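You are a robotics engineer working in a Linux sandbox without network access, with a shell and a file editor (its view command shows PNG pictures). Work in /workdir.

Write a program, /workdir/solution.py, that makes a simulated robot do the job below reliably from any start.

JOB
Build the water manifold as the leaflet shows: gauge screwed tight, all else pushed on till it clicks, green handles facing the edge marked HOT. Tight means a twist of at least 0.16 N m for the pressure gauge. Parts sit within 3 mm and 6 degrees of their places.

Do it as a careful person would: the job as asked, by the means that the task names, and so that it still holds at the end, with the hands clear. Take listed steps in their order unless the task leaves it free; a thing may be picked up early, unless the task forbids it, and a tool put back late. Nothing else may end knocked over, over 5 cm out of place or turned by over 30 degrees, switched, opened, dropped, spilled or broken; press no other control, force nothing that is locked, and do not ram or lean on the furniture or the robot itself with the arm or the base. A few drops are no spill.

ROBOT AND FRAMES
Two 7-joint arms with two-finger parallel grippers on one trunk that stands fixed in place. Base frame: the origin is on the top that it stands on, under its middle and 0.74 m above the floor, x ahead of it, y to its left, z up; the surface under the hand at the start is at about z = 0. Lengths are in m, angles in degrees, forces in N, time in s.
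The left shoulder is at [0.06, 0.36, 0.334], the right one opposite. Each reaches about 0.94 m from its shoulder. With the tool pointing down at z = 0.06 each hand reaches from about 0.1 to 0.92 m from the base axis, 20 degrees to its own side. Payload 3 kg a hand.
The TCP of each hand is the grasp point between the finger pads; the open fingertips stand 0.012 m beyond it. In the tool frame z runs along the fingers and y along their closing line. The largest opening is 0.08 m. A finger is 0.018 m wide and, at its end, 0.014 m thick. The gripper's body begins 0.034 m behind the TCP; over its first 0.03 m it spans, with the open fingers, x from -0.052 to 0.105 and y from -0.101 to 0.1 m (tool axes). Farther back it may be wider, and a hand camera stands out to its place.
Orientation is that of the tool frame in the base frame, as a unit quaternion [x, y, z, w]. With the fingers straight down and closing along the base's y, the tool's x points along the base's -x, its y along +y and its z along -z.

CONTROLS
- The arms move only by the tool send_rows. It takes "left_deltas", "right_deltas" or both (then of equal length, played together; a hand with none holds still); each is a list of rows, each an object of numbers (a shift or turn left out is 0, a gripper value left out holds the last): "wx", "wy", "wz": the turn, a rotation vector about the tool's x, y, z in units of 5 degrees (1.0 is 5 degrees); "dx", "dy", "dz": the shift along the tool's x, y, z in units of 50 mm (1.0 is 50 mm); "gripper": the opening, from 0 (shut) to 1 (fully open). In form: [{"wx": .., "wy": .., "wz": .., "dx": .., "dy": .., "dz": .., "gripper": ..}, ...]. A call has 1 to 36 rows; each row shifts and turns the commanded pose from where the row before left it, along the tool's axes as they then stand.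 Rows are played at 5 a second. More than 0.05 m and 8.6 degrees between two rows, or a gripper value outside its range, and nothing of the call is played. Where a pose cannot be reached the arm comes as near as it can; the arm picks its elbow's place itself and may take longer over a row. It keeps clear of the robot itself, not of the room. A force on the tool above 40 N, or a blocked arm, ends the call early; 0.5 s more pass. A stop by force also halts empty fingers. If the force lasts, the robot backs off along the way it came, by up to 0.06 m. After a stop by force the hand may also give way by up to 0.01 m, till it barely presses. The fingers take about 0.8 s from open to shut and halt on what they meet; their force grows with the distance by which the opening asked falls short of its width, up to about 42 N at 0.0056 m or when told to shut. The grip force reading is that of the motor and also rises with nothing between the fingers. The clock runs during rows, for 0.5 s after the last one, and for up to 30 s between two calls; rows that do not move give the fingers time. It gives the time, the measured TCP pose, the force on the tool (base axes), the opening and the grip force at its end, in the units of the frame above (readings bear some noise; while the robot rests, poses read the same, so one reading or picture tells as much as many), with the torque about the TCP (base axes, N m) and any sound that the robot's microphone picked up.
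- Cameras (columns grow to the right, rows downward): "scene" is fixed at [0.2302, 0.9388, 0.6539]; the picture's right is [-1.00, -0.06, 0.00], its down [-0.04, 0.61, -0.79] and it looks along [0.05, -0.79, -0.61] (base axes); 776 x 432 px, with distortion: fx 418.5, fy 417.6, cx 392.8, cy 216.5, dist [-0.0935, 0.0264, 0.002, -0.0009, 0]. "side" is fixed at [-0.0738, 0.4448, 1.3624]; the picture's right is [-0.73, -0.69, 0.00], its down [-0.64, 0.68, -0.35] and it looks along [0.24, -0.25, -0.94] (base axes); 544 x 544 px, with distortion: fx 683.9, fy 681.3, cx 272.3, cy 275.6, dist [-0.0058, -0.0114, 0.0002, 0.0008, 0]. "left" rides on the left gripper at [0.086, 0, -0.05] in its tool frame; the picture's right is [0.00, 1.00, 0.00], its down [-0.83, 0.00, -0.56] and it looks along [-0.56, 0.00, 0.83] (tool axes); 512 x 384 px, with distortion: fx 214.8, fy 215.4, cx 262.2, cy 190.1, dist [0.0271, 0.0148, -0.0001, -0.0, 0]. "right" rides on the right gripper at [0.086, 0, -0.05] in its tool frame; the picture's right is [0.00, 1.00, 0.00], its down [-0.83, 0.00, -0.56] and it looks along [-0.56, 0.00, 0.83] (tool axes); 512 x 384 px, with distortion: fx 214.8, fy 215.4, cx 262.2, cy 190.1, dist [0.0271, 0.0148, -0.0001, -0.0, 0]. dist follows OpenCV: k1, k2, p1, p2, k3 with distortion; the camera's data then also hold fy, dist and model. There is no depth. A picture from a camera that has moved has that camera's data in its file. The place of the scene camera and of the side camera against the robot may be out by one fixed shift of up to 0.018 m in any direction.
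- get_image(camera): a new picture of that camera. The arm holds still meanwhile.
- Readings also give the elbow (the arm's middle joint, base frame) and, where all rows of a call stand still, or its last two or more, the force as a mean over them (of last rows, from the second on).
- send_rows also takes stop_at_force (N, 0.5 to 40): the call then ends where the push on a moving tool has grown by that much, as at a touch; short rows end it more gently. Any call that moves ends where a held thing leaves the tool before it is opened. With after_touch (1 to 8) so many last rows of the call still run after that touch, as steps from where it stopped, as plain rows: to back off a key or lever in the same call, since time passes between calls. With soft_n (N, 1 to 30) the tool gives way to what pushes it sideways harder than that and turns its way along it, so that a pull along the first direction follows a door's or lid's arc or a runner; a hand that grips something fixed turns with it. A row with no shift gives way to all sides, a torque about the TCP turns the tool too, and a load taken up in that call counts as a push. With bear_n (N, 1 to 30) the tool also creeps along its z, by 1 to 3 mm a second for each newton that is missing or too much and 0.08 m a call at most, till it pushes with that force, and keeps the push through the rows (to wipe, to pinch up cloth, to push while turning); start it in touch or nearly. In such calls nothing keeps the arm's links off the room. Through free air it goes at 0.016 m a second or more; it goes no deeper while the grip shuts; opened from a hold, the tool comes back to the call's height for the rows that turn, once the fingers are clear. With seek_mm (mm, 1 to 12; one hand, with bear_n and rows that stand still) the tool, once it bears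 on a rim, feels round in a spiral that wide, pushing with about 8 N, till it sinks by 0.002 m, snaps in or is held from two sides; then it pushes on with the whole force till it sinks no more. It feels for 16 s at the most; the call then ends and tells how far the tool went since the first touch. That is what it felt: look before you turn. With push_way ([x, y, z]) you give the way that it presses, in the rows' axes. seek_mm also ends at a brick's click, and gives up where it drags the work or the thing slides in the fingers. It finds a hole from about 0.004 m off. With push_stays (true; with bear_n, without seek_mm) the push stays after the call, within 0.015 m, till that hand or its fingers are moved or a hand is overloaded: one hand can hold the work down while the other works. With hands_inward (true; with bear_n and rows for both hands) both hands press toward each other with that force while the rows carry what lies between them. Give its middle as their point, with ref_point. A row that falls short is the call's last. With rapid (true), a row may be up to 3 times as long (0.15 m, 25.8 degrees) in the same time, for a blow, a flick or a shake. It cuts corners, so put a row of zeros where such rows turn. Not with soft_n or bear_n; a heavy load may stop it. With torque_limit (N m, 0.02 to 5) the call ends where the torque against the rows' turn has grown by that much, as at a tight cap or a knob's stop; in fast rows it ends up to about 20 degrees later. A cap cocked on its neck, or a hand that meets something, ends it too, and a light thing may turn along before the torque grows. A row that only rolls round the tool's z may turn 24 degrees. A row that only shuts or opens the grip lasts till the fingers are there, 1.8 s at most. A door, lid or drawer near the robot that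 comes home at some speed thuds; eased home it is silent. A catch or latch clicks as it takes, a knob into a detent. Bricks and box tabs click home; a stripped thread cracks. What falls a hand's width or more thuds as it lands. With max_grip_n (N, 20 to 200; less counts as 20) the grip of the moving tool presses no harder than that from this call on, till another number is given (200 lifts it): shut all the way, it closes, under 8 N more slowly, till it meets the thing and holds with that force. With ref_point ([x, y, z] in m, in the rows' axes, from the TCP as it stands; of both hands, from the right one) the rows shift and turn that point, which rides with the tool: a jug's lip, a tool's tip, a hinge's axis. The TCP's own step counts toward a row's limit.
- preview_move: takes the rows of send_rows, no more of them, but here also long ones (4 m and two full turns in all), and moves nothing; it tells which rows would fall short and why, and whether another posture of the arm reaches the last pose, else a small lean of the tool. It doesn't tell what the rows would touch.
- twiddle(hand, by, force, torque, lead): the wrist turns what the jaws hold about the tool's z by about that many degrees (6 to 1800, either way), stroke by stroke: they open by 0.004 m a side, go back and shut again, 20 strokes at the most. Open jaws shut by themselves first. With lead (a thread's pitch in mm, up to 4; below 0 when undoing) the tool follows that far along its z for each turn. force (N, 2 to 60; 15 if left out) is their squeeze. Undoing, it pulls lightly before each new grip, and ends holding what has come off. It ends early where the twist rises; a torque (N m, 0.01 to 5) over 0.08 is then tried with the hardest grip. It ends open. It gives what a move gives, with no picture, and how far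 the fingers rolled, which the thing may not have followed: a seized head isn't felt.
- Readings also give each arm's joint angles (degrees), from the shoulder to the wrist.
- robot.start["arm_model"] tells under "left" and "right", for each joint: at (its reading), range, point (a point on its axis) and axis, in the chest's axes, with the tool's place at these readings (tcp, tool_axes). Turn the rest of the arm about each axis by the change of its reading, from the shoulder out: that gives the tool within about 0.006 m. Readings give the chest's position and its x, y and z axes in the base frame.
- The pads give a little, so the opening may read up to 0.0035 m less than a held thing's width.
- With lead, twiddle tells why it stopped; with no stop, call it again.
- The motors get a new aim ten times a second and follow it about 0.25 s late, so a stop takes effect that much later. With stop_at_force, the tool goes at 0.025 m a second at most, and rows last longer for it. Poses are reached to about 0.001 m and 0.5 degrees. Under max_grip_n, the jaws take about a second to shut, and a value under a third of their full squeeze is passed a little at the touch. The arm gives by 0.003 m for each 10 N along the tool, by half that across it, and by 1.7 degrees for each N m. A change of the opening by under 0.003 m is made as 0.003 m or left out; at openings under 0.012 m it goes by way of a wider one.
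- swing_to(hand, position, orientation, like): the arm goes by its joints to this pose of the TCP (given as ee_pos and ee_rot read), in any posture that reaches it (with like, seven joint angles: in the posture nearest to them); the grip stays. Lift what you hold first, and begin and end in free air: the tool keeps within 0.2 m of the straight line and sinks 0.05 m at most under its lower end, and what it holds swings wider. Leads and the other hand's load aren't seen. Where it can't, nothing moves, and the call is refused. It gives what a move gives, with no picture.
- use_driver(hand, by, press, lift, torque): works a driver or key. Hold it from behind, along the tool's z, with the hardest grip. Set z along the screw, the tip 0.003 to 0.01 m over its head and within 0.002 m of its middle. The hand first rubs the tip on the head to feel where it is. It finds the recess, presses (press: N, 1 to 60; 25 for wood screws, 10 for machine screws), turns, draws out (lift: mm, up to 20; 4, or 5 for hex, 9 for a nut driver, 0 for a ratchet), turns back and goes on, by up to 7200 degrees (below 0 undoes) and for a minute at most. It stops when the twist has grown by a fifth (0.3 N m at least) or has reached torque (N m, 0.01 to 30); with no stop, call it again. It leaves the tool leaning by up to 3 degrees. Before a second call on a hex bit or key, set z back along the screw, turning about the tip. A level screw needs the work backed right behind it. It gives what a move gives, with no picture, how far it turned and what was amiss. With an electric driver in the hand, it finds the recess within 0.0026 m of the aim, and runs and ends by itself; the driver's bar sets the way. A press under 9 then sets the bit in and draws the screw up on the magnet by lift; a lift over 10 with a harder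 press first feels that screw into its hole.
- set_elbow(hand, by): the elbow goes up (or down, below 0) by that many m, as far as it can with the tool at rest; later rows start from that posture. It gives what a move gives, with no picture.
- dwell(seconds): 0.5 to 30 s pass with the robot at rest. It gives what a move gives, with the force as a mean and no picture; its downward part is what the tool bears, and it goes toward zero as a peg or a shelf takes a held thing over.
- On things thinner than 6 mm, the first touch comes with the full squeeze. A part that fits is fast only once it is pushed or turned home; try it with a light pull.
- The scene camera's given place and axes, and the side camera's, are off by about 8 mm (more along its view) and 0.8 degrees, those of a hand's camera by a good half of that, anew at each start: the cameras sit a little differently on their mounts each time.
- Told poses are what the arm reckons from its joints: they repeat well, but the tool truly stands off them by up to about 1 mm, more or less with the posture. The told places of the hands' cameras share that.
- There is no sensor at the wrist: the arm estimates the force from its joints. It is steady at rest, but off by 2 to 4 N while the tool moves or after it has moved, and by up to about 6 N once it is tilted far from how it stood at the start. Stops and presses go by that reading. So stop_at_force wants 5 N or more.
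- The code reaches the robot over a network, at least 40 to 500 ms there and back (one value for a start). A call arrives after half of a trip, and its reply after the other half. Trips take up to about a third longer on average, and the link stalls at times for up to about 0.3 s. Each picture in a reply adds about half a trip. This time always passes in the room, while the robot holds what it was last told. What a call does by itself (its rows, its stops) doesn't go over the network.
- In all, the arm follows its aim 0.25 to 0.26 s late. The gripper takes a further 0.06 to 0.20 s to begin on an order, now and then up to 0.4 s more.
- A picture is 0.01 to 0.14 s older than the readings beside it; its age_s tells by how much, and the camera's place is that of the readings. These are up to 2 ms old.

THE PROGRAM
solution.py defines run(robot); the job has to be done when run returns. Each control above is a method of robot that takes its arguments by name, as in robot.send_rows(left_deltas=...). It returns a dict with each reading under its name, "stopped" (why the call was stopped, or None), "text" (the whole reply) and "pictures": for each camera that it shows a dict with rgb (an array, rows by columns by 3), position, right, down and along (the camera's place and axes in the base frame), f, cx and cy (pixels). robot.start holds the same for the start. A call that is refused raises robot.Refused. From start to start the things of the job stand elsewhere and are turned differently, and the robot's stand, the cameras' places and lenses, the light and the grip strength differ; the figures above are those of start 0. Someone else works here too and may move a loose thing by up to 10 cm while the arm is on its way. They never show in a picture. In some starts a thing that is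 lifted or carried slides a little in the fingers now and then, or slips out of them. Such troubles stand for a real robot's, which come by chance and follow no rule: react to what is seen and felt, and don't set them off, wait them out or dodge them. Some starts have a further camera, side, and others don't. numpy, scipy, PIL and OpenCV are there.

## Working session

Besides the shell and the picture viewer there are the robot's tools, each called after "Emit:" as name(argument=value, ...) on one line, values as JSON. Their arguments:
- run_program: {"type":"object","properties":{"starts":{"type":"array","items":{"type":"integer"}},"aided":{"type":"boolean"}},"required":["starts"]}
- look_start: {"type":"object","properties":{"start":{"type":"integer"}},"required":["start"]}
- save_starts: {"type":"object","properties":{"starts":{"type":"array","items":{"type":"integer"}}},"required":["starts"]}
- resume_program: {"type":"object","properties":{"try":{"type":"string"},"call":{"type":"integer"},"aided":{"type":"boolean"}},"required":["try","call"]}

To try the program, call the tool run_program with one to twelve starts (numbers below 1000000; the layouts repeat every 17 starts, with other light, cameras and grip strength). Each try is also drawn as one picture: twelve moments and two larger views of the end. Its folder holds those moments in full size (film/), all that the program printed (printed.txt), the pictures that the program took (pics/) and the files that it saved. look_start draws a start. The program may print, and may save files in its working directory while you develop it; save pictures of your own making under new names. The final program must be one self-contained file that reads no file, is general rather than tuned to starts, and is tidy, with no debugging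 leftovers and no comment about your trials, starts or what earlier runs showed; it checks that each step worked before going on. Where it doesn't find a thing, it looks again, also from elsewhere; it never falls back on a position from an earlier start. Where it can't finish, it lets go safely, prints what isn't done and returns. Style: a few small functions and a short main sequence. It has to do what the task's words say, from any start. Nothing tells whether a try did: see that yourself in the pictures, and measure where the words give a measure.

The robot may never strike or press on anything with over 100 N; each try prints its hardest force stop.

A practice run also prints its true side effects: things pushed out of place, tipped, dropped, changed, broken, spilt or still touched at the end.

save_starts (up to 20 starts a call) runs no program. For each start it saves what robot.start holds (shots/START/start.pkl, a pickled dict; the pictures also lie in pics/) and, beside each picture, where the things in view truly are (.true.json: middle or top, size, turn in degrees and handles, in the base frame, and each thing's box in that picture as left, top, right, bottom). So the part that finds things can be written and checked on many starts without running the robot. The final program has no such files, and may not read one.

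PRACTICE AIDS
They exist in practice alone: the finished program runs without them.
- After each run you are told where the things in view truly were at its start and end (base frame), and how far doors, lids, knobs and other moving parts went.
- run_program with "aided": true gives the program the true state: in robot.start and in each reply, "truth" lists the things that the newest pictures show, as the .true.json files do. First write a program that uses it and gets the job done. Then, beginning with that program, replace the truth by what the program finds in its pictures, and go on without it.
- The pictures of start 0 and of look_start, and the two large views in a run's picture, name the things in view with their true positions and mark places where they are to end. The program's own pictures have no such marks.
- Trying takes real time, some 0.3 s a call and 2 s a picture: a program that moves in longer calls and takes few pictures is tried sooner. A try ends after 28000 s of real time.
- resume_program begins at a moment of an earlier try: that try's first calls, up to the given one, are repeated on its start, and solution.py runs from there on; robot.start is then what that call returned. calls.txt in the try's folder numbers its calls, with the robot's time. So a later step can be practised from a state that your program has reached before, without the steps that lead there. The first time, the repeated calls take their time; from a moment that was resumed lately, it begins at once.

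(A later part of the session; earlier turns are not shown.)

```bash
cd /workdir && cat src/60_plan.py
```

```text
# ---------------------------------------------------------------- planning a move

FINGER_ROOM, HOVER, STRIDE = 0.008, 0.03, 0.03


@dataclass
class Station:
    """Tool frames that the arm can follow in straight lines from a posture: from above down to the work, or on."""
    track: np.ndarray
    joints: np.ndarray
    cost: float

    @property
    def tool(self):
        return self.track[3]


@dataclass
class Move:
    """An arm's grasp on a part that suits a goal."""
    arm: Arm
    part: Part
    grasp: Station
    goal: partial
    cost: float


def open_for(kind):
    return 2 * (kind.body[0] + FINGER_ROOM)


def open_round(load):
    """The opening that goes round a load; one that is taken aslant needs more."""
    if not load.aslant:
        return open_for(load.kind)
    x, y, _, radius = load.balls().T
    return min(2 * (np.abs(y) + radius)[np.abs(x) < 0.011 + radius].max(initial=0) + 0.016, OPEN)


def lift(part):
    return 0.055 if part.tilt < 25 and part.kind not in (VALVE, STOP) else 0.07


def descent(tool, rise):
    return [shifted(tool, height * UP) for height in np.linspace(rise, 0, 4)]


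def best_station(arm, tracks, costs, balls, solids, near=None):
    """The best of the tracks that the arm can follow with these balls on its tool, or None."""
    if not len(tracks):
        return None
    tracks = np.array(tracks)
    ends = [carried(balls, tracks[:, k]) for k in {3, tracks.shape[1] - 1}]
    room = np.min([gap for at in ends for gap in (room_gap(at, solids), ball_gap(at[:, :len(hand_balls(0))], FEET) - FOOT_ROOM)], 0)
    tried = sum((np.abs(tracks[:, 3] - frame)[:, :3] < [0.3, 0.3, 0.3, 0.04]).all((1, 2)) for frame in arm.bench.tried)
    costs = costs + 150 * np.maximum(0.008 - room, 0) + 4 * tried
    stations = []
    for k in np.argsort(costs):
        if room[k] > 0.002 and len(stations) < 3:
            joints, cost = arm.posture_for(tracks[k], balls, solids, near=near)
            if joints is not None:
                stations.append(Station(tracks[k], joints, cost + costs[k]))
    return min(stations, key=lambda station: station.cost, default=None)


def grasps(part, aslant):
    """Groups of tool frames that hold a part, with what speaks against each group; a group holds it alike."""
    kind, axes = part.kind, part.frame[:3, :3]
    if part.tilt < 25:
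        heights, leans = [kind.grip_at], [0] if kind is GAUGE and part.on_end else [0, 15, 30, -15, -30, 42, -42]
        leans += [] if part.on_end else [part.tilt, -part.tilt]
    elif part.tilt > 168:
        heights, leans = [0.008, 0.036] if kind is GAUGE else [kind.length - kind.grip_at], [0, 30, 45, 60, -20, -28]
    else:
        heights, leans = [kind.grip_at, *kind.other_grips], [0, 20, 35, 45, -20, -28]
    for height, lean in itertools.product(heights, leans):
        centre = placed(part.frame, height * UP)
        lowest = 0.0145 * np.cos(np.radians(lean)) + 0.0095 * np.sin(np.radians(abs(lean)))
        centre[2] = max(centre[2], (part.balls() @ [0, 0, 1, -1]).min() + lowest, lowest)
        against = 0.015 * abs(lean) + 0.4 * (lean < 0) + 1.0 * (abs(lean) > 30 and part.on_end) + 0.3 * heights.index(height)
        if not part.on_end:
            for yaw in range(0, 360, 12 if aslant else 180):
                off_middle = abs(height - kind.length / 2) * abs(np.sin(np.radians(yaw)))
                if off_middle < 0.02:
                    yield [pose(centre, attitude(heading(axes[:, 2]) + yaw, lean))], against + 100 * off_middle
        elif kind.handle:
            for spin, cost in ((0, 0), (20, 0.8), (-20, 0.8), (35, 1.5), (-35, 1.5), (180, 3), (150, 4), (210, 4)):
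                yield [pose(centre, attitude(heading(-axes[:, 0]) + spin, lean))], against + cost
        else:
            yield [pose(centre, attitude(yaw, lean)) for yaw in range(0, 360, 10)], against


def seat(arm, load, place, near=None):
    """The station at which a load, given in the tool's frame, sits at its place."""
    kind, balls = load.kind, hand_balls(open_for(load.kind))
    if kind is GAUGE:
        if angle_between(load.frame[:3, 2], -UP) > 3 or norm(load.middle[:2]) > 0.0025:
            return None
        balls = np.vstack([np.c_[balls[:, :3] @ turn(UP, spin), balls[:, 3]] for spin in range(0, 360, 30)])
    tools = [place.frame(arm.board) @ level(np.zeros(3), spin) @ inverse(load.frame)
             for spin in ([0] if kind.handle else range(0, 360, 15))]
    costs = np.array([0.004 * angle_between(tool[:3, 0], -arm.board[:3, 0]) + 0.04 * max(angle_between(tool[:3, 2], -UP) - 32, 0)
                      for tool in tools])
    return best_station(arm, [descent(tool, place.depth + HOVER) for tool in tools], costs, balls, arm.bench.solids(but=place.part), near)


def rest(arm, load, holes, spots, near=None):
    """The station at which a load can be set down: upright if it may be, in an empty hole of its rack or on a spot."""
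    kind, bench = load.kind, arm.bench
    rests = [(hole.foot, 0, 0) for hole in holes if hole.kind is kind and room_over(hole.foot, bench.things()) > 0.012]
    tilts = [0] * (kind is not GAUGE) + [90, -90, 100, -100, 108, -108] + [180] * (180 in kind.tilts)
    rests += [(spot, tilt, 1 + abs(tilt) / 20 + rank / 10) for rank, spot in enumerate(spots) for tilt in tilts]
    rests = [(spot, tilt, cost) for spot, tilt, cost in rests if abs(tilt) == 90 or not load.aslant]
    held_tilt = heading((attitude(0) @ load.frame[:3, 2])[[2, 0]])
    tracks, costs, next_grasps = [], [], []
    for (spot, tilt, cost), yaw in itertools.product(rests, range(0, 360, 20)):
        axes = attitude(yaw, tilt - held_tilt)
        handle, _, along = (axes @ load.frame[:3, :3]).T
        if axes[2, 2] < -0.25 and not (kind.handle and handle[2] < -0.35):
            foot = spot + kind.at_rest(angle_between(along, UP), heading(along), kind.length / 2)[:3, 3]
            tracks.append(descent(pose(foot - axes @ load.foot, axes), 0.06))
            costs.append(cost + (0.01 * angle_between(handle, -bench.board[:3, 0]) if kind.handle else 0))
            next_grasps.append(pose(spot + 0.03 * (along * FLAT + UP), attitude(heading(along), 45)) if along[2] < 0.9
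                               else level(UP))
    if not tracks:
        return None
    cramped = room_gap(carried(hand_balls(OPEN), np.array(next_grasps)), bench.solids()) < 0.01
    balls = hand_balls(open_round(load))
    return best_station(arm, tracks, np.array(costs) + 5 * cramped, balls, bench.solids(), near)


def set_aside(bench, point, beyond=0.0):
    """The goal of setting a load down well in the open, near the point but beyond this distance from it."""
    points = grid(bench.board, (0.2, 0.42), 0.01)
    points = points[bench.in_the_open(points) & (norm(points - point, axis=-1) > beyond)]
    room = room_over(points, bench.racks + bench.things(), (0.01, 0.1, 0.2))
    points, spots = points[np.argsort(norm(points - point, axis=1) - 10 * np.minimum(room, 0.09))], []
    while len(points) and len(spots) < 6:
        spots.append(points[0])
        points = points[norm(points - points[0], axis=1) > 0.07]
    return partial(rest, holes=[hole for hole in bench.holes if norm(hole.foot - point) >= beyond], spots=spots)


def in_the_way(bench, part):
    """The parts that keep a hand from taking this one. Those in racks count only if it has fallen over."""
    near = [other for other in bench.loose if other is not part and norm(other.middle - part.middle) < 0.14
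            and not (part.on_end and room_over(other.foot, bench.racks) < 0)]
    loose, bench.loose = bench.loose, [other for other in bench.loose if other not in near]
    move, bench.loose = near and plan_aside(bench, [part], part.middle), loose
    balls = carried(hand_balls(open_round(part.in_hand(move.grasp.tool))), move.grasp.track) if move else None
    return [other for other in near if move and room_gap(balls, other.solids()).min() < 0.008]


def frees(bench, part, push, goals):
    """Whether a hand could take the part to one of the goals, once it is pushed this far."""
    before, part.frame = part.frame, shifted(part.frame, push)
    move, part.frame = plan(bench, [part], goals), before
    return move is not None


def ways_out(bench, part, goals):
    """(way, what speaks against it) for the pushes that free a part, or else bring it nearer to open table."""
    spacing, reach = 0.005, part.kind.radius + 0.003
    points = grid(level(part.middle * FLAT), 0.3, spacing)
    room = room_over(points, bench.racks + bench.things(but=part))
    left = np.where(bench.in_the_open(points, but=part), 0.0, 9.0)
    for _ in range(90):
        beside = ndimage.grey_erosion(left, structure=-norm(grid(np.eye(4), spacing, spacing), axis=-1))
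        left = np.minimum(left, beside + 0.03 * ramp(room, reach + 0.004, reach - 0.004))
    ways = np.array([turn(UP, yaw)[:, 0] for yaw in range(0, 360, 15)])
    cells = len(points) // 2 + ways.T[:2, :, None] * np.linspace(0, STRIDE, 7) / spacing
    ahead, room_ahead = (ndimage.map_coordinates(values, cells, order=1) for values in (left, room))
    clear = room_ahead.min(1) >= np.minimum(room_ahead[:, 0], reach) - 0.001
    gain = np.minimum((ahead[:, 0] - ahead[:, -1]) / STRIDE, 1)
    freeing = np.array([ok and frees(bench, part, STRIDE * way, goals) for way, ok in zip(ways, clear)])
    against = np.where(freeing, 4 - 3 * ndimage.uniform_filter1d(freeing * 1.0, 3, mode="wrap") - gain, 7 - 3 * gain)
    return [(ways[k], against[k]) for k in np.flatnonzero(freeing | clear & (gain > 0))]


def shove(arm, load, part, ways, near=None):
    """The station from which a long load, with its foot low behind a part, pushes the part along one of the ways."""
    balls, tracks, costs = part.balls(), [], []
    top = (balls @ [0, 0, 1, 1]).max()
    overhang = 0.42 if top < 0.035 else 0.05  # a tall part would tip if it were pushed at its top
    sway = 4 if load.kind is ARRESTOR else 10  # a slanting load may swing, which shows only on the arrestor
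    for (way, against), yaw, lean in itertools.product(ways, range(0, 360, 15), range(-60, 65, 15)):
        axes = attitude(yaw, lean)
        along = axes @ load.frame[:3, 2]
        if along[2] > 0.75 and -0.55 < along @ way < overhang:
            low = 0.004 + load.kind.radius * norm(along[:2])
            meets_at = (top - low) / along[2] if along @ way > 0.05 else 0.005
            behind = ((part.middle - balls[:, :3]) @ way + balls[:, 3]).max() + load.kind.radius + 0.005
            foot = (part.middle - behind * way - meets_at * along) * FLAT + low * UP
            tool = pose(foot - axes @ load.foot, axes)
            tracks.append(descent(tool, 0.05) + [shifted(tool, k * (STRIDE + 0.005) * way) for k in (0.5, 1)])
            costs.append(against + sway * norm(along[:2]) + 0.5 * abs(axes[:, 0] @ way) + 1.0 * (along @ way > 0.05))
    balls = np.vstack([hand_balls(2 * load.kind.body[0]), load.balls()])
    return best_station(arm, tracks, np.array(costs), balls, arm.bench.solids(but=part), near)


def plan(bench, parts, goals, aslant=False):
    """The easiest move that takes one of the parts so that one of the goals can be met, or None.

    A goal gives the station for an arm and its load, or None; earlier goals are preferred.
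    """
    best, stations = None, {}
    options = [(against + 2 * norm(part.foot - FOOT[arm.hand]) + 0.3 * np.allclose(arm.joints, PARKED[arm.hand], atol=10), arm, part, tools)
               for part in parts for tools, against in grasps(part, aslant) for arm in bench.arms.values()]
    for against, arm, part, tools in sorted(options, key=lambda option: option[0]):
        if best and against + (10 if aslant else 1.2) > best.cost:
            break
        balls = hand_balls(open_round(part.in_hand(tools[0])))
        grasp = best_station(arm, [descent(tool, lift(part)) for tool in tools], 0, balls, bench.solids())
        if grasp is None:
            continue
        load = part.in_hand(grasp.tool)
        for rank, goal in enumerate(goals):
            key = (arm, goal, part.kind, *np.round(load.frame[:3, [2, 3, 0 if part.kind.handle else 2]], 3).ravel())
            if key not in stations:
                stations[key] = goal(arm, load)
            if stations[key]:
                cost = against + grasp.cost + stations[key].cost + rank + 0.002 * np.abs(grasp.joints - stations[key].joints).sum()
                if best is None or cost < best.cost:
                    best = Move(arm, part, grasp, goal, cost)
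    return best


def plan_aside(bench, parts, point, beyond=0.0):
    """A move that sets one of the parts down in the open; taking it aslant is the last resort."""
    goals = [set_aside(bench, point, beyond)]
    return plan(bench, parts, goals) or plan(bench, [part for part in parts if not part.on_end], goals, aslant=True)
```

```bash
cd /workdir && cat src/70_work.py src/80_main.py src/90_log.py; cat ih7.py; cat ed.py mk.sh lg.sh
```

```text
# ---------------------------------------------------------------- handling the parts

PUSH = 31  # N: what a push fit is pressed with
TIGHT, THREAD_LEAD = 0.28, 1.4  # N m, and mm a turn
HANDLE_SLACK = 3.5  # degrees


def grip(move):
    """Closes the fingers on a part, going by one more look from above it."""
    arm, part, kind, bench = move.arm, move.part, move.part.kind, move.arm.bench
    opening = open_round(part.in_hand(move.grasp.tool))
    arm.set_opening(opening)
    arm.travel(move.grasp.joints)
    picture = arm.look()
    spin = 7 if kind.handle or 25 < part.tilt < 168 else 0
    frame, score = refine(kind, part.frame, [picture], level(part.middle), [.002, .002, 0, 0, 0, spin])
    note("hover", kind.name, score, part.foot, frame=frame)
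    if score < LIKELY:
        bench.lose(part)
    for other in bench.loose:
        if other is not part and bench.gone(other, [picture]):
            bench.lose(other)
    tool = frame @ inverse(part.frame) @ move.grasp.tool
    part.frame = frame
    arm.line(shifted(tool, lift(part) * UP))
    arm.ease_to(tool)
    arm.set_opening(0)
    if not 0.008 < arm.opening < opening - 0.009:
        arm.set_opening(opening)
        bench.lose(part)
    bench.forget(part)
    arm.load = part.in_hand(arm.tool)
    if not arm.load.aslant:
        arm.load.frame[1, 3] = 0  # the fingers centre it


def pick(move):
    grip(move)
    move.arm.ease_to(shifted(move.arm.aim, lift(move.part) * UP))


def let_go(arm, rise):
    kind, arm.load = arm.load.kind, None
    arm.set_opening(max(arm.opening + FINGER_ROOM, open_for(kind)))
    arm.rise(rise)


def bring(arm, goal):
    """Carries the load to the goal's station, anew if there is no way there or it shifts in the fingers."""
    for _ in range(5):
        station = goal(arm, arm.load, near=arm.joints)
        if station is None:
            break
        with suppress(NoWay):
            arm.travel(station.joints)
            frame = shift_of(arm.load, arm.look())
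            note_load(arm, frame is not None)
            if frame is None:
                return station
            arm.load.frame = frame
    raise Trouble("the hand cannot bring the %s where it should go" % arm.load.kind.name)


def feel_in(arm):
    """Feels round for the hole under the load."""
    arm.send([{"dx": 0.0}] * 3, bear_n=8, seek_mm=4, push_way=(arm.tool[:3, :3].T @ -UP).tolist())


def press(arm, place, home):
    """Pushes the load down a little at a time, giving way sideways: hard only once it is in. True if it clicks."""
    at_rest = arm.force
    for _ in range(16):
        push, left = arm.force - at_rest, arm.tool[2, 3] - home[2, 3]
        limit = PUSH + 2 * min(place.tries, 2) if left < place.depth - 0.007 else GENTLE + 3
        if push[2] > limit or left < -0.006:
            break
        aside = 0.0001 * push * FLAT * (norm(push[:2]) > 3)
        reply = arm.line(shifted(arm.aim, aside - min(0.0003 * (limit + 3 - push[2]), 0.007) * UP), step=0.002)
        if "snap" in reply["text"] or "click" in reply["text"]:
            return True
        if reply["stopped"]:
            break
    return False


def push_on(arm, place, home):
    """Pushes the load home; where it lands on the rim, it is tried a little to each side."""
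    sides = unit(home[:3, :2].T * FLAT)
    for aside in np.array([(0, 0), (3, 0), (-3, 0), (0, 3), (0, -3), (6, 0), (-6, 0)]) / 1000 @ sides:
        arm.ease_to(shifted(home, aside + (place.depth + 0.004) * UP))
        clicked = press(arm, place, home)
        left = arm.tool[2, 3] - home[2, 3]
        note("pushed", clicked, (arm.tool[:3, 3] - home[:3, 3]) * 1e3)
        if clicked or left < place.depth - 0.008:
            place.fast = holds(arm) and (clicked or left < 0.003)
            return
        arm.line(shifted(arm.tool, 0.007 * UP))
    raise Trouble("the %s does not go on" % place)


def holds(arm):
    """Takes the push off, and tries the part with a light pull."""
    height = arm.tool[2, 3]
    arm.line(shifted(arm.tool, 0.003 * UP))
    return arm.tool[2, 3] - height < 0.0012


def screw_in(arm, place, home):
    """Sets the gauge into its socket and turns it till it is tight."""
    arm.ease_to(shifted(home, (place.depth + 0.004) * UP))
    arm.line(home, step=0.003, stop_at_force=6)
    feel_in(arm)
    if arm.tool[2, 3] - home[2, 3] > place.depth - 0.0015:
        raise Trouble("the gauge does not go into its socket")
    if twist(arm, 720):
        twist(arm, -1080)
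        arm.set_opening(0)
        arm.rise(HOVER)
        raise Trouble("the gauge binds early in its thread")
    tighten(arm, place)


def twist(arm, degrees):
    """Turns the gauge along its thread. Gives the reason why that ended early, or None."""
    lead = float(np.copysign(THREAD_LEAD, degrees))
    return arm.read(arm.robot.twiddle(hand=arm.hand, by=degrees, lead=lead, torque=TIGHT if degrees > 0 else 2 * TIGHT))["stopped"]


def tighten(arm, place):
    place.fast = "torque" in str(twist(arm, 1080) or twist(arm, 1080))


def leave(arm, place):
    """Lets go of a part at its place, and looks whether it sits right."""
    kind, frame = place.kind, place.frame(arm.board)
    place.part, place.tries = Part(kind, frame), place.tries + 1
    let_go(arm, place.depth + HOVER)
    askew = 0
    if kind.handle:
        pictures = arm.bench.views_of(place.part.middle, 0.15, [FROM_ABOVE]) or [arm.look()]
        place.part, _ = fitted_to(kind, frame, pictures)
        askew = angle_between(place.part.frame[:3, 0], frame[:3, 0])
        note("handle", askew, frame=place.part.frame)
    place.done = place.fast and askew < HANDLE_SLACK


def fit(arm, places):
    """Fits the load at whichever of the places suits best."""
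    seats = [seat(arm, arm.load, place, arm.joints) for place in places]
    place = places[np.argmin([rank + station.cost if station else np.inf for rank, station in enumerate(seats)])]
    note("fit", arm.hand, place)
    (screw_in if place.kind is GAUGE else push_on)(arm, place, bring(arm, partial(seat, place=place)).tool)
    leave(arm, place)


def correct(bench, place):
    """Takes hold of a part at its place again, to turn its handle right or to make it fast."""
    move = plan(bench, [place.part], [partial(seat, place=place)])
    if move is None:
        raise Trouble("there is no room for the hand at the %s" % place)
    arm = move.arm
    note("correct", arm.hand, place)
    grip(move)
    if place.kind.handle:
        arm.line(pose(arm.aim[:3, 3], place.frame(arm.board)[:3, :3] @ arm.load.frame[:3, :3].T), stop_at_force=2 * GENTLE)
    if place.kind is GAUGE:
        tighten(arm, place)
    elif not place.fast:
        press(arm, place, arm.tool)
        place.fast = holds(arm)
    leave(arm, place)


def put_down(arm, goal=None):
    """Sets the load down: in its rack, or on open table."""
    bench, kind = arm.bench, arm.load.kind
    home = bring(arm, goal or set_aside(bench, arm.tool[:3, 3] * FLAT)).tool
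    part = Part(kind, home @ arm.load.frame)
    note("put down", part.foot, part.tilt)
    in_rack = room_over(part.foot, bench.racks) < 0
    if not arm.line(shifted(home, (0.01 + 0.02 * in_rack) * UP), stop_at_force=GENTLE)["stopped"]:
        arm.line(shifted(home, -0.04 * UP), step=0.002, stop_at_force=6)
    if in_rack and arm.tool[2, 3] - home[2, 3] > 0.006:
        feel_in(arm)
    if in_rack and arm.tool[2, 3] - home[2, 3] > 0.006:
        bench.holes = [hole for hole in bench.holes if norm(hole.foot - part.foot) > 0.01]
        raise Trouble("the %s does not go into its rack" % kind.name)
    bench.miss(part)
    let_go(arm, 0.07)
    if part.tilt < 12:
        bench.loose.append(Part(kind, level(part.foot, heading(part.frame[:3, 0]))))
        follow(arm, bench.loose[-1], 0.008)
    else:  # it may roll, and is searched for
        bench.tried.append(home)


def follow(arm, part, reach):
    """Looks for a part near where it should be: from where the hand is, or from elsewhere if the hand hides it."""
    bench, spot = arm.bench, part.middle * FLAT + part.kind.stands_at * part.on_end * UP
    for look in (lambda: [arm.look()], lambda: bench.views_of(part.middle, 0.2, [FROM_ABOVE])):
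        pictures = [picture for picture in look() if picture.shows(part.middle, 0.006, 65)]
        frames = likely_frames(part.kind, round(part.tilt), pictures, grid(level(spot), reach, 0.002))
        for found, score in parts_seen(part.kind, frames, pictures, 2):
            note("followed", part.foot, score, frame=found.frame)
            if score > SURE:
                part.frame = found.frame
                return
    bench.lose(part)


def nudge(bench, part, goals):
    """Pushes a part that no hand can take toward open table till one can, with a long part for a stick."""
    sticks = [other for other in bench.loose if other is not part and other.kind.length >= 0.1 and other.on_end]
    ways = ways_out(bench, part, goals)
    move = plan(bench, sticks, [partial(shove, part=part, ways=ways)])
    if move is None:
        bench.lose(part)
    arm = move.arm
    note("stick", arm.hand, move.part.kind.name)
    pick(move)
    for _ in range(8):
        station, before = bring(arm, partial(shove, part=part, ways=ways)), part.foot
        way = unit(station.track[-1][:3, 3] - station.tool[:3, 3])
        arm.ease_to(station.tool)
        arm.line(station.track[-1], step=0.003, stop_at_force=GENTLE)
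        arm.line(shifted(arm.aim, -0.004 * way))
        arm.rise(0.05)
        part.frame = shifted(part.frame, STRIDE * way)
        follow(arm, part, STRIDE)
        if (part.foot - before) @ way < 0.003 or plan(bench, [part], goals):
            break
        ways = ways_out(bench, part, goals)
    put_down(arm)


# ---------------------------------------------------------------- the job

def make_ready(bench, parts, seats):
    """Where no part can go straight to its place: sets one, or what is in its way, down elsewhere, or pushes it."""
    point = parts[0].middle * FLAT
    if move := plan_aside(bench, parts, point) or plan_aside(bench, in_the_way(bench, parts[0]), point, beyond=0.18):
        pick(move)
        put_down(move.arm, move.goal)
    else:
        nudge(bench, parts[0], seats)


def advance(bench, step):
    """Does the next thing that brings a step of the leaflet nearer to being done. True once it is."""
    places = [place for place in step if not place.done and place.tries < 4]
    if not places:
        return True
    parts = [part for part in bench.loose if part.kind is places[0].kind]
    seats = [partial(seat, place=place) for place in places]
    begun = [place for place in places if place.part]
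    if holders := [arm for arm in bench.arms.values() if arm.load]:
        put_down(holders[0])
    elif any(map(bench.missing, KINDS)) and not (bench.searched and parts + begun):
        bench.search()
    elif begun:
        correct(bench, begun[0])
    elif move := plan(bench, parts, seats):
        pick(move)
        fit(move.arm, places)
    else:
        make_ready(bench, parts, seats)
    return False


def look_over(bench):
    bench.survey()
    note("stock", len(bench.loose))
    return True


def clear_hands(bench):
    for arm in sorted(bench.arms.values(), key=lambda arm: not arm.load):
        if arm.load:
            put_down(arm)
        arm.travel(PARKED[arm.hand])
    return True


def back_off(bench):
    """Takes the hands up and away from whatever they are near."""
    for arm in bench.arms.values():
        if room_gap(carried(arm.tool_balls(), arm.tool[None]), bench.solids())[0] < 0.015:
            arm.rise(0.05)


def persevere(robot, bench, action, *details):
    """Repeats an action till it reports that it is through, backing off after each setback. False if it never does."""
    setbacks = []
    for _ in range(40):
        try:
            if action(bench, *details):
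                return True
        except Exception as trouble:
            print("Setback:", trouble)
            note("TROUBLE", trouble, "" if isinstance(trouble, Trouble) else traceback.format_exc())
            setbacks.append(str(trouble))
            with suppress(Trouble, robot.Refused):
                back_off(bench)
            if setbacks.count(str(trouble)) > 3:
                break
    return False


def run(robot):
    bench = Bench(robot)
    if persevere(robot, bench, look_over):
        for step in bench.steps:
            if not persevere(robot, bench, advance, step):
                break
    persevere(robot, bench, clear_hands)
    print("Not done:", ", ".join(str(place) for place in bench.places if not place.done) or "nothing")


# ---- development only
import time, traceback, pickle
np.set_printoptions(suppress=True, linewidth=220, precision=3)
LOG = open("log.txt", "w"); TRUTH = []; PICS = [0]; SAVE = []
def near_truth(mid, kind=None):
    ts = [t for t in TRUTH if kind is None or all(w in t["name"] for w in kind.name.split())]
    t = min(ts, key=lambda t: norm(np.array(t["centre"]) - mid), default=None)
    return t if t and norm(np.array(t["centre"]) - mid) < .06 else None
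def note(*a, frame=None):
    a = [round(float(x), 3) if isinstance(x, (float, np.floating)) else x for x in a]
    if frame is not None:
        a += ["| est", (frame[:3, 3] * 1e3).round(1), round(heading(frame[:3, 0]) + 90, 1)]
        t = near_truth(frame[:3, 3] + .03 * frame[:3, 2])
        if t: a += ["true", t["name"][-8:], (np.array(t["centre"]) * 1e3).round(1), t.get("yaw"), t.get("tilt", "")]
    print("##", *a, file=LOG, flush=True)
def note_off(arm, joints):
    if np.abs(arm.joints - joints).max() > 12: note("OFF", arm.hand, joints.round(), (arm.joints - joints).round())
def note_found(found):
    for part, score in found[:4]: note("found", part.kind.name, score, "mid", (part.middle * 1e3).round(1), "axis", part.frame[:3, 2].round(2), "x", part.frame[:3, 0].round(2))
    note("odd", [(t["name"][-8:], t["centre"], t.get("yaw"), t.get("tilt")) for t in TRUTH if t.get("tilt", 0) > 8])
def note_load(arm, slide):
    k = arm.load.kind; mid = np.array([.0055 * bool(k.handle), 0, k.length / 2]); fr = arm.tool @ arm.load.frame; t = near_truth(placed(fr, mid), k)
    a = ["load", k.name, "SLID" * bool(slide)]
    if t: a += ["TRUE", ((np.array(t["centre"]) - placed(fr, mid)) * 1e3).round(1), round((t["yaw"] - heading(fr[:3, 0]) - 90 + 180) % 360 - 180) if k.handle else "", "tilt", t.get("tilt")]
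    note(*a)
class Logged:
    def __init__(s, r): s.r = r; s.start = r.start; s.Refused = r.Refused; s.n = 0
    def __getattr__(s, name):
        def call(**k):
            s.n += 1
            try: rep = getattr(s.r, name)(**k)
            except s.r.Refused as e:
                print(s.n, name, "REFUSED", e, file=LOG, flush=True); raise
            if rep.get("truth"): TRUTH[:] = rep["truth"]; SAVE.append((s.n, name, rep["truth"])); pickle.dump(SAVE, open("truth.pkl", "wb"))
            if name == "get_image":
                PICS[0] += 1; print(s.n, "pic", PICS[0], k["camera"], file=LOG, flush=True); return rep
            if name == "twiddle": print("TW", rep["stopped"], [x for x in rep if not x.startswith(("left", "right"))], file=LOG)
            h = k.get("hand") or ("left" if "left_deltas" in k else "right")
            ex = [l.replace("the force on the tool changed by as much as was asked", "FORCE").split("; the commanded")[0][:200] for l in rep["text"].split("\n") if not l.startswith(("left", "right", "chest", "time_s", "stops so far"))]
            o = {a: b for a, b in k.items() if a not in ("hand", "position", "orientation", "like", "push_way") and "deltas" not in a}
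            g = [r["gripper"] for r in k.get(h + "_deltas", []) if "gripper" in r]
            if name != "swing_to" or rep["stopped"]:
                print(s.n, name[:4], h[0], o or "", "g%.2f" % g[-1] if g else "", "t%.0f" % rep["time_s"], (np.array(rep[h + "_ee_pos"]) * 1e3).round(1), "F", np.array(rep[h + "_force"]).round(1), "w", rep[h + "_width"], rep[h + "_grip_force"], ex or "", file=LOG, flush=True)
            elif ex: print(s.n, "swing", ex, file=LOG, flush=True)
            return rep
        return call
_run = run
def run(robot):
    t = time.process_time()
    try: _run(Logged(robot))
    except BaseException:
        traceback.print_exc(file=LOG); print("CRASH", traceback.format_exc()[-300:])
    print("cpu", round(time.process_time() - t), file=LOG, flush=True)
from ih5 import *
D=pickle.load(open('inhand5.pkl','rb'))
def est(k,hold,p,side,blur,len_,pen):
    ax=hold[:3,2];x=np.cross([0,1,0],ax)
    S=np.arange(-.004,.028,.001);W=np.arange(-36,37,1.5);X=side
    ch=A([[*( -s*ax+u*x),0,w,0] for u in X for s in S for w in W])
    fr=varied(hold,np.eye(4),ch[:,:]*[0,0,0,1,1,1]);
    fr[:,:3,3]+=np.einsum('nij,nj->ni',fr[:,:3,:3]@hold[:3,:3].T,ch[:,:3])
    f=np.concatenate([likeness(k,fr[i:i+500],[p.of_load()],blur,len_) for i in range(0,len(fr),500)]).reshape(len(X),len(S),len(W))
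    f=ndimage.gaussian_filter(f,(0,.7,.7))-pen*(np.abs(S)[:,None]/.025+np.abs(W)/30)
    i=np.unravel_index(f.argmax(),f.shape);return fr[f.argmax()],f.max(),S[i[1]]*1e3,W[i[2]],X[i[0]]*1e3
if __name__=='__main__':
  for x in D:
    h,t=x['hold'],x['true'];sw=Rot.from_matrix(t[:3,:3]@h[:3,:3].T).as_rotvec(degrees=True)[1]
    k=next(k for k in KINDS if k.name==x['kind']);g=placed(inverse(h),np.zeros(3));d=placed(t,g)*1e3@h[:3,:3]
    if k is ARRESTOR and (abs(sw)>3 or norm(d)>4 or hash(x['name'])%5==0):
        p=pic(x);o=[]
        for side,blur,len_ in (([0],.001,.4),([-.0015,0,.0015],.0005,.4)):
            F,s,sl,w,u=est(k,h,p,side,blur,len_,.02);o.append('sl %3.0f sw %5.1f u %4.1f sc %.2f err %4.1f'%(sl,w,u,s,norm(F[:3,3]-t[:3,3])*1e3))
        print(x['name'][5:-4].replace('/pics','').ljust(22),'lean',round(angle_between(h[:3,2],-UP)),'sw %5.1f sl %3.0f |'%(sw,-d[2]),' | '.join(o))
def sub(f,a,b):
    f='/workdir/src/'+f+'.py';s=open(f).read();assert s.count(a)==1,(f,s.count(a),a);open(f,'w').write(s.replace(a,b))
def between(f,a,b,new):
    f='/workdir/src/'+f+'.py';s=open(f).read();i=s.index(a);j=s.index(b,i) if b else len(s);open(f,'w').write(s[:i]+new+s[j:])
#!/bin/bash
# usage: mk.sh file...   (concatenate into solution.py)
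cat "$@" > /workdir/solution.py
#!/bin/bash
# compact log view: lg.sh run [pattern]
grep -v " pic " runs/$1/log.txt | sed -e "s/'the \(left\|right\) tool went since the first touch//" -e 's/stopped in row [0-9]* (\(left\|right\) hand)://' -e "s/'stop_at_force'/saf/" -e 's/  */ /g' -e "s/'stops so far[^']*'//" | grep -E "${2:-.}" | cut -c1-${3:-200}
```

```bash
cd /workdir && cp -r src src_v7 && cat ih5.py | head -60; cat tplan.py | head -60; cat dev.py
```

```text
from dev import *
import dev,re,sys,collections,os
def note(*a,**k):pass
dev.note=note
MOUNT=pose([.0864,0,-.0505],np.transpose([[0,1,0],[-.827,0,-.562],[-.562,0,.827]]))
def files(d):return sorted((f for f in glob.glob(d+'/pics/*t.png') if '/000_' not in f),key=lambda f:int(f.split('/')[-1].split('_')[0]))
def meta(f):
    j=json.load(open(f[:-4]+'.json'));return j,pose(j['position'],np.transpose([j['right'],j['down'],j['along']]))@inverse(MOUNT)
def shot(f,a,opening=.08):
    j,a.tool=meta(f);a.opening=opening;p=Picture(dict(j,rgb=cv2.imread(f)[:,:,::-1]),a);p.name=f;return p
def hand_of(f):return f[:-4].split('_')[-1]
def calibrated(d):
    cache=pickle.load(open('cal5.pkl','rb')) if os.path.exists('cal5.pkl') else {}
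    if d not in cache:
        L=open(d+'/log.txt').read().split('\n');F=files(d)
        ns=next(int(m[2]) for l in L[next((i for i,l in enumerate(L) if 'stock' in l or 'hover' in l))::-1] if (m:=re.match(r'(\d+) pic (\d+)',l)))
        arms={h:types.SimpleNamespace(hand=h,mount_error=np.zeros(6),casts=[],load=None) for h in HANDS}
        for h in HANDS:
            arms[h].board=calibrate(arms[h],[shot(f,arms[h]) for f in F[:ns] if hand_of(f)==h],level(A([.315,.19,0])),1 if h=='right' else .002)
        cache[d]=arms;pickle.dump(cache,open('cal5.pkl','wb'))
    return cache[d]
def build():
  D=[]
  for d in sorted(glob.glob('runs/02[5-9]_*')+glob.glob('runs/0[3-9]*')):
    try:S={n:T for n,_,T in pickle.load(open(d+'/truth.pkl','rb'))}
    except Exception:continue
    L=open(d+'/log.txt').read().split('\n');F=files(d)
    try:arms=calibrated(d)
    except Trouble as t:print(d,t);continue
    hold=None
    for l in L:
        if m:=re.match(r'(\d+) pic (\d+)',l):call,f=int(m[1]),F[int(m[2])-1];T=meta(f)[1]
        if m:=re.match(r'## hover (.*?) [\d.]+ \[.*\| est \[(.*?)\] (\S+)',l):
            kind=next(k for k in KINDS if k.name==m[1]);foot=A(m[2].split(),float)/1e3;R=T[:3,:3];yaw=float(m[3])-90;hold=None
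        if m:=re.match(r'\d+ send . +g0.00 t\d+ \[(.*?)\].* w (\S+)',l):
            tool=pose(A(m[1].split(),float)/1e3,R);w=float(m[2])
            hold=inverse(tool)@level(foot,yaw) if abs(foot[2])<1e-4 else None
            if hold is not None:hold[1,3]=0
        if l.startswith('## load') and 'TRUE' in l and hold is not None:
            t=min((t for t in S[call] if all(x in t['name'] for x in kind.name.split())),key=lambda t:norm(A(t['centre'])-T[:3,3]),default=None)
            if t is None:continue
            c=placed(inverse(T),t['centre']);up=T[2,:3];angs=np.arange(-40,40,.25)
            cands=[turn([0,1,0],a)@hold[:3,:3] for a in angs]
            off=A([.0055*bool(kind.handle),0,kind.length/2])
            sc=[abs(angle_between(r[:,2],up)-t['tilt'])+ 300*abs(np.cross(c-r[:,0]*off[0],r[:,2])[1])*(kind.length>.08) for r in cands]
            r=cands[int(np.argmin(A(sc)+.02*np.abs(angs)))];a=arms[hand_of(f)]
            D.append(dict(name=f,kind=kind.name,hold=hold,true=pose(c-r@off,r),w=w,err=a.mount_error.copy(),tool=T,cast=np.median(a.casts,0)))
    print(d,len(D),flush=True)
  pickle.dump(D,open('inhand5.pkl','wb'))
def pic(x):
    return shot(x['name'],types.SimpleNamespace(hand='',mount_error=x['err'],casts=[x['cast']]*5,load=None),x['w'])
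if __name__=='__main__':build()
from dev import *
import fake,sys
def note(*a,**k):pass
import dev;dev.note=note
def world(s):
    r=fake.Fake(s,globals());b=Bench(r);b.unseen=[]
    for a in b.arms.values():a.board=level(A([.315,.19,0]));a.read(r.put(a.hand,PARKED[a.hand]))
    R=turn(UP,0)@turn([0,1,0],30);L=pickle.load(open('leaf.pkl','rb'))
    b.fixtures=board_solids(b.board)+[Box(*L[s]) if s in L else Box(A([.5,.2,0])+R@[.06,0,.155],R,(.064,.17,.155))]
    for t in r.start['truth']:
        k=next(k for k in KINDS if all(w in t['name'] for w in k.name.split()));R=turn(UP,t['yaw']-90)
        b.loose.append(Part(k,pose(A(t['centre'])*[1,1,0]-.0055*R[:,0]*(k is VALVE),R)))
    b.loose.append(Part(GAUGE,level(A([.37,-.195,.008]))))
    if b.missing(STOP):b.loose.append(Part(STOP,level(A([.42,.45,0]))))
    b.holes=[Part(p.kind,p.frame) for p in b.loose if p.kind not in(VALVE,STOP)]
    b.racks=[Box(p.foot*[1,1,0],np.eye(3),(.028,.028,.02)) for p in b.holes]
    return b
def att(T):
    R=T[:3,:3];return round(np.degrees(np.arctan2(-R[0,1],R[1,1]))),round(np.degrees(np.arcsin(R[2,0])))
def held(m):return Part(m.part.kind,inverse(m.grasp.tool)@m.part.frame)
def sim(b,steps,o):
    for places in steps:
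      for _ in range(12):
        left=[p for p in places if not p.done]
        if not left:break
        parts=[p for p in b.loose if p.kind is places[0].kind];seats=[partial(seat,place=p) for p in left];m=plan(b,parts,seats)
        if m:
            ld=held(m);b.forget(m.part);ss=[(seat(m.arm,ld,p,m.grasp.joints),k,p) for k,p in enumerate(left)];st,_,pl=min((s for s in ss if s[0]),key=lambda s:s[0].cost+s[1])
            o.append(f'{m.arm.hand[0]}{pl.bar[0]}{pl.number}{att(m.grasp.tool)}>{att(st.tool)}'.replace(' ','')+(f'[{m.grasp.cost:.1f},{st.cost:.1f}]' if max(m.grasp.cost,st.cost)>2.5 else ''))
            pl.part=Part(pl.kind,pl.frame(b.board));pl.done=True;m.arm.joints=st.joints;m.arm.other.joints=PARKED[m.arm.other.hand];continue
        m=plan_aside(b,parts,parts[0].foot)
        if m:
            ld=held(m);b.forget(m.part);st=m.goal(m.arm,ld,near=m.grasp.joints);p=Part(ld.kind,st.tool@ld.frame)
            if 80<p.tilt<120:
                F=ld.kind.at_rest(90,heading(p.frame[:3,2]),ld.kind.length/2)@level(np.zeros(3),65);p=Part(ld.kind,shifted(F,p.middle*FLAT))
            b.loose.append(p);o.append(f'REST{m.arm.hand[0]}{att(m.grasp.tool)}>{att(st.tool)}@{(p.foot[:2]*1e3).round()}t{p.tilt:.0f}'.replace(' ',''));continue
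        part=parts[0];sticks=[x for x in b.loose if x is not part and x.kind.length>=.1]
        m=plan(b,sticks,[partial(shove,part=part,ways=(ways:=ways_out(b,part,seats)))])
        if not m:o.append(f'FAIL {(part.foot*1e3).round()}');b.forget(part);left[0].done=True;continue
        ld=held(m);b.forget(m.part);o.append(f'STICK {m.arm.hand[0]} {ld.kind.name}{att(m.grasp.tool)} {(part.foot[:2]*1e3).round()}');j=m.grasp.joints
        for _ in range(12):
            st=shove(m.arm,ld,part,ways,j)
            if not st:o.append('stuck');break
            w=unit(st.track[-1][:3,3]-st.tool[:3,3]);part.frame=shifted(part.frame,w*STRIDE);j=st.joints;a=st.tool[:3,:3]@ld.frame[:3,2]
            o.append(f'>{heading(w):.0f}{att(st.tool)}t{angle_between(a,UP):.0f}f{a@w:.1f}c{st.cost:.1f}'.replace(' ',''))
            if plan(b,[part],seats):break
            ways=ways_out(b,part,seats)
        o.append(f'{(part.foot[:2]*1e3).round()}');b.loose.append(m.part)
if __name__=='__main__':
  n=int(sys.argv[1])
  for s in map(int,sys.argv[2:]):
    b=world(s);o=[];t=time.time();sim(b,b.steps[:n],o)
    print(s,round(time.time()-t),' '.join(o),flush=True)
import glob
exec(''.join(open(f).read() for f in sorted(glob.glob('/workdir/src/[0-8]*.py'))))
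np.set_printoptions(suppress=True,linewidth=200,precision=3)
A=np.array
import json,types,pickle,time
MOUNT=None
def load_run(d,skip0=True):
    global MOUNT
    st=pickle.load(open('/workdir/shots/0/start.pkl','rb'));p=st['pictures']['right']
    MOUNT=pose([.0864,0,-.0505],np.transpose([[0,1,0],[-.827,0,-.562],[-.562,0,.827]]))
    arms={h:types.SimpleNamespace(hand=h,mount_error=np.zeros(6),casts=[],opening=.08,tool=None,load=None) for h in HANDS};P=[]
    for f in sorted(glob.glob(d+'/pics/*t.png')):
        if skip0 and '/000_' in f:continue
        j=json.load(open(f[:-4]+'.json'));j['rgb']=cv2.imread(f)[:,:,::-1];a=arms[f[:-4].split('_')[-1]]
        a.tool=pose(j['position'],np.transpose([j['right'],j['down'],j['along']]))@np.linalg.inv(MOUNT)
        P.append(Picture(j,a));P[-1].name=f
    return arms,P
def show(ims,cols,name='a',sc=1):
    ims=[np.dstack([i]*3)*255 if i.ndim==2 else (i[...,::-1]*118 if i.dtype!=np.uint8 else i) for i in ims]
    h=max(i.shape[0] for i in ims)+1;w=max(i.shape[1] for i in ims)+1;M=np.zeros((h*((len(ims)+cols-1)//cols),w*cols,3),'u1')
    for k,i in enumerate(ims):r,c=divmod(k,cols);M[r*h:r*h+i.shape[0],c*w:c*w+i.shape[1]]=i.clip(0,255)
    cv2.imwrite(f'/workdir/v/{name}.png',cv2.resize(M,None,fx=sc,fy=sc,interpolation=cv2.INTER_AREA if sc<1 else cv2.INTER_NEAREST))
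def truth(s):
    import fake;return fake.Fake(s%17,globals()).start['truth']
def overlay(p,lines,centre,half=60,sc=4,dots=()):
    c=p.project(centre).round().astype(int);M=np.float32([[sc,0,-(c[0]-half)*sc],[0,sc,-(c[1]-half)*sc]])
    im=cv2.warpAffine((p.rgb[...,::-1]*118).clip(0,255).astype('u1'),M,(2*half*sc,2*half*sc),flags=cv2.INTER_CUBIC)
    for l in lines:
        u=(p.project(l)-c+half)*sc
        if np.abs(u).max()<9000:cv2.polylines(im,[(u*16).astype(np.int32)],False,(255,255,0),1,cv2.LINE_AA,4)
    for d,col in dots:
        for u in ((p.project(d)-c+half)*sc).reshape(-1,2):cv2.circle(im,tuple(int(x) for x in u.clip(-99,9999)),1,col,-1)
    return im
def circ(F,z,r):
    t=np.linspace(0,2*np.pi,50);return placed(F,np.c_[r*np.cos(t),r*np.sin(t),z+0*t])
E11=np.r_[A([9.06,.81,8.54])/1e3,np.radians([.21,-.02,.3])]
```

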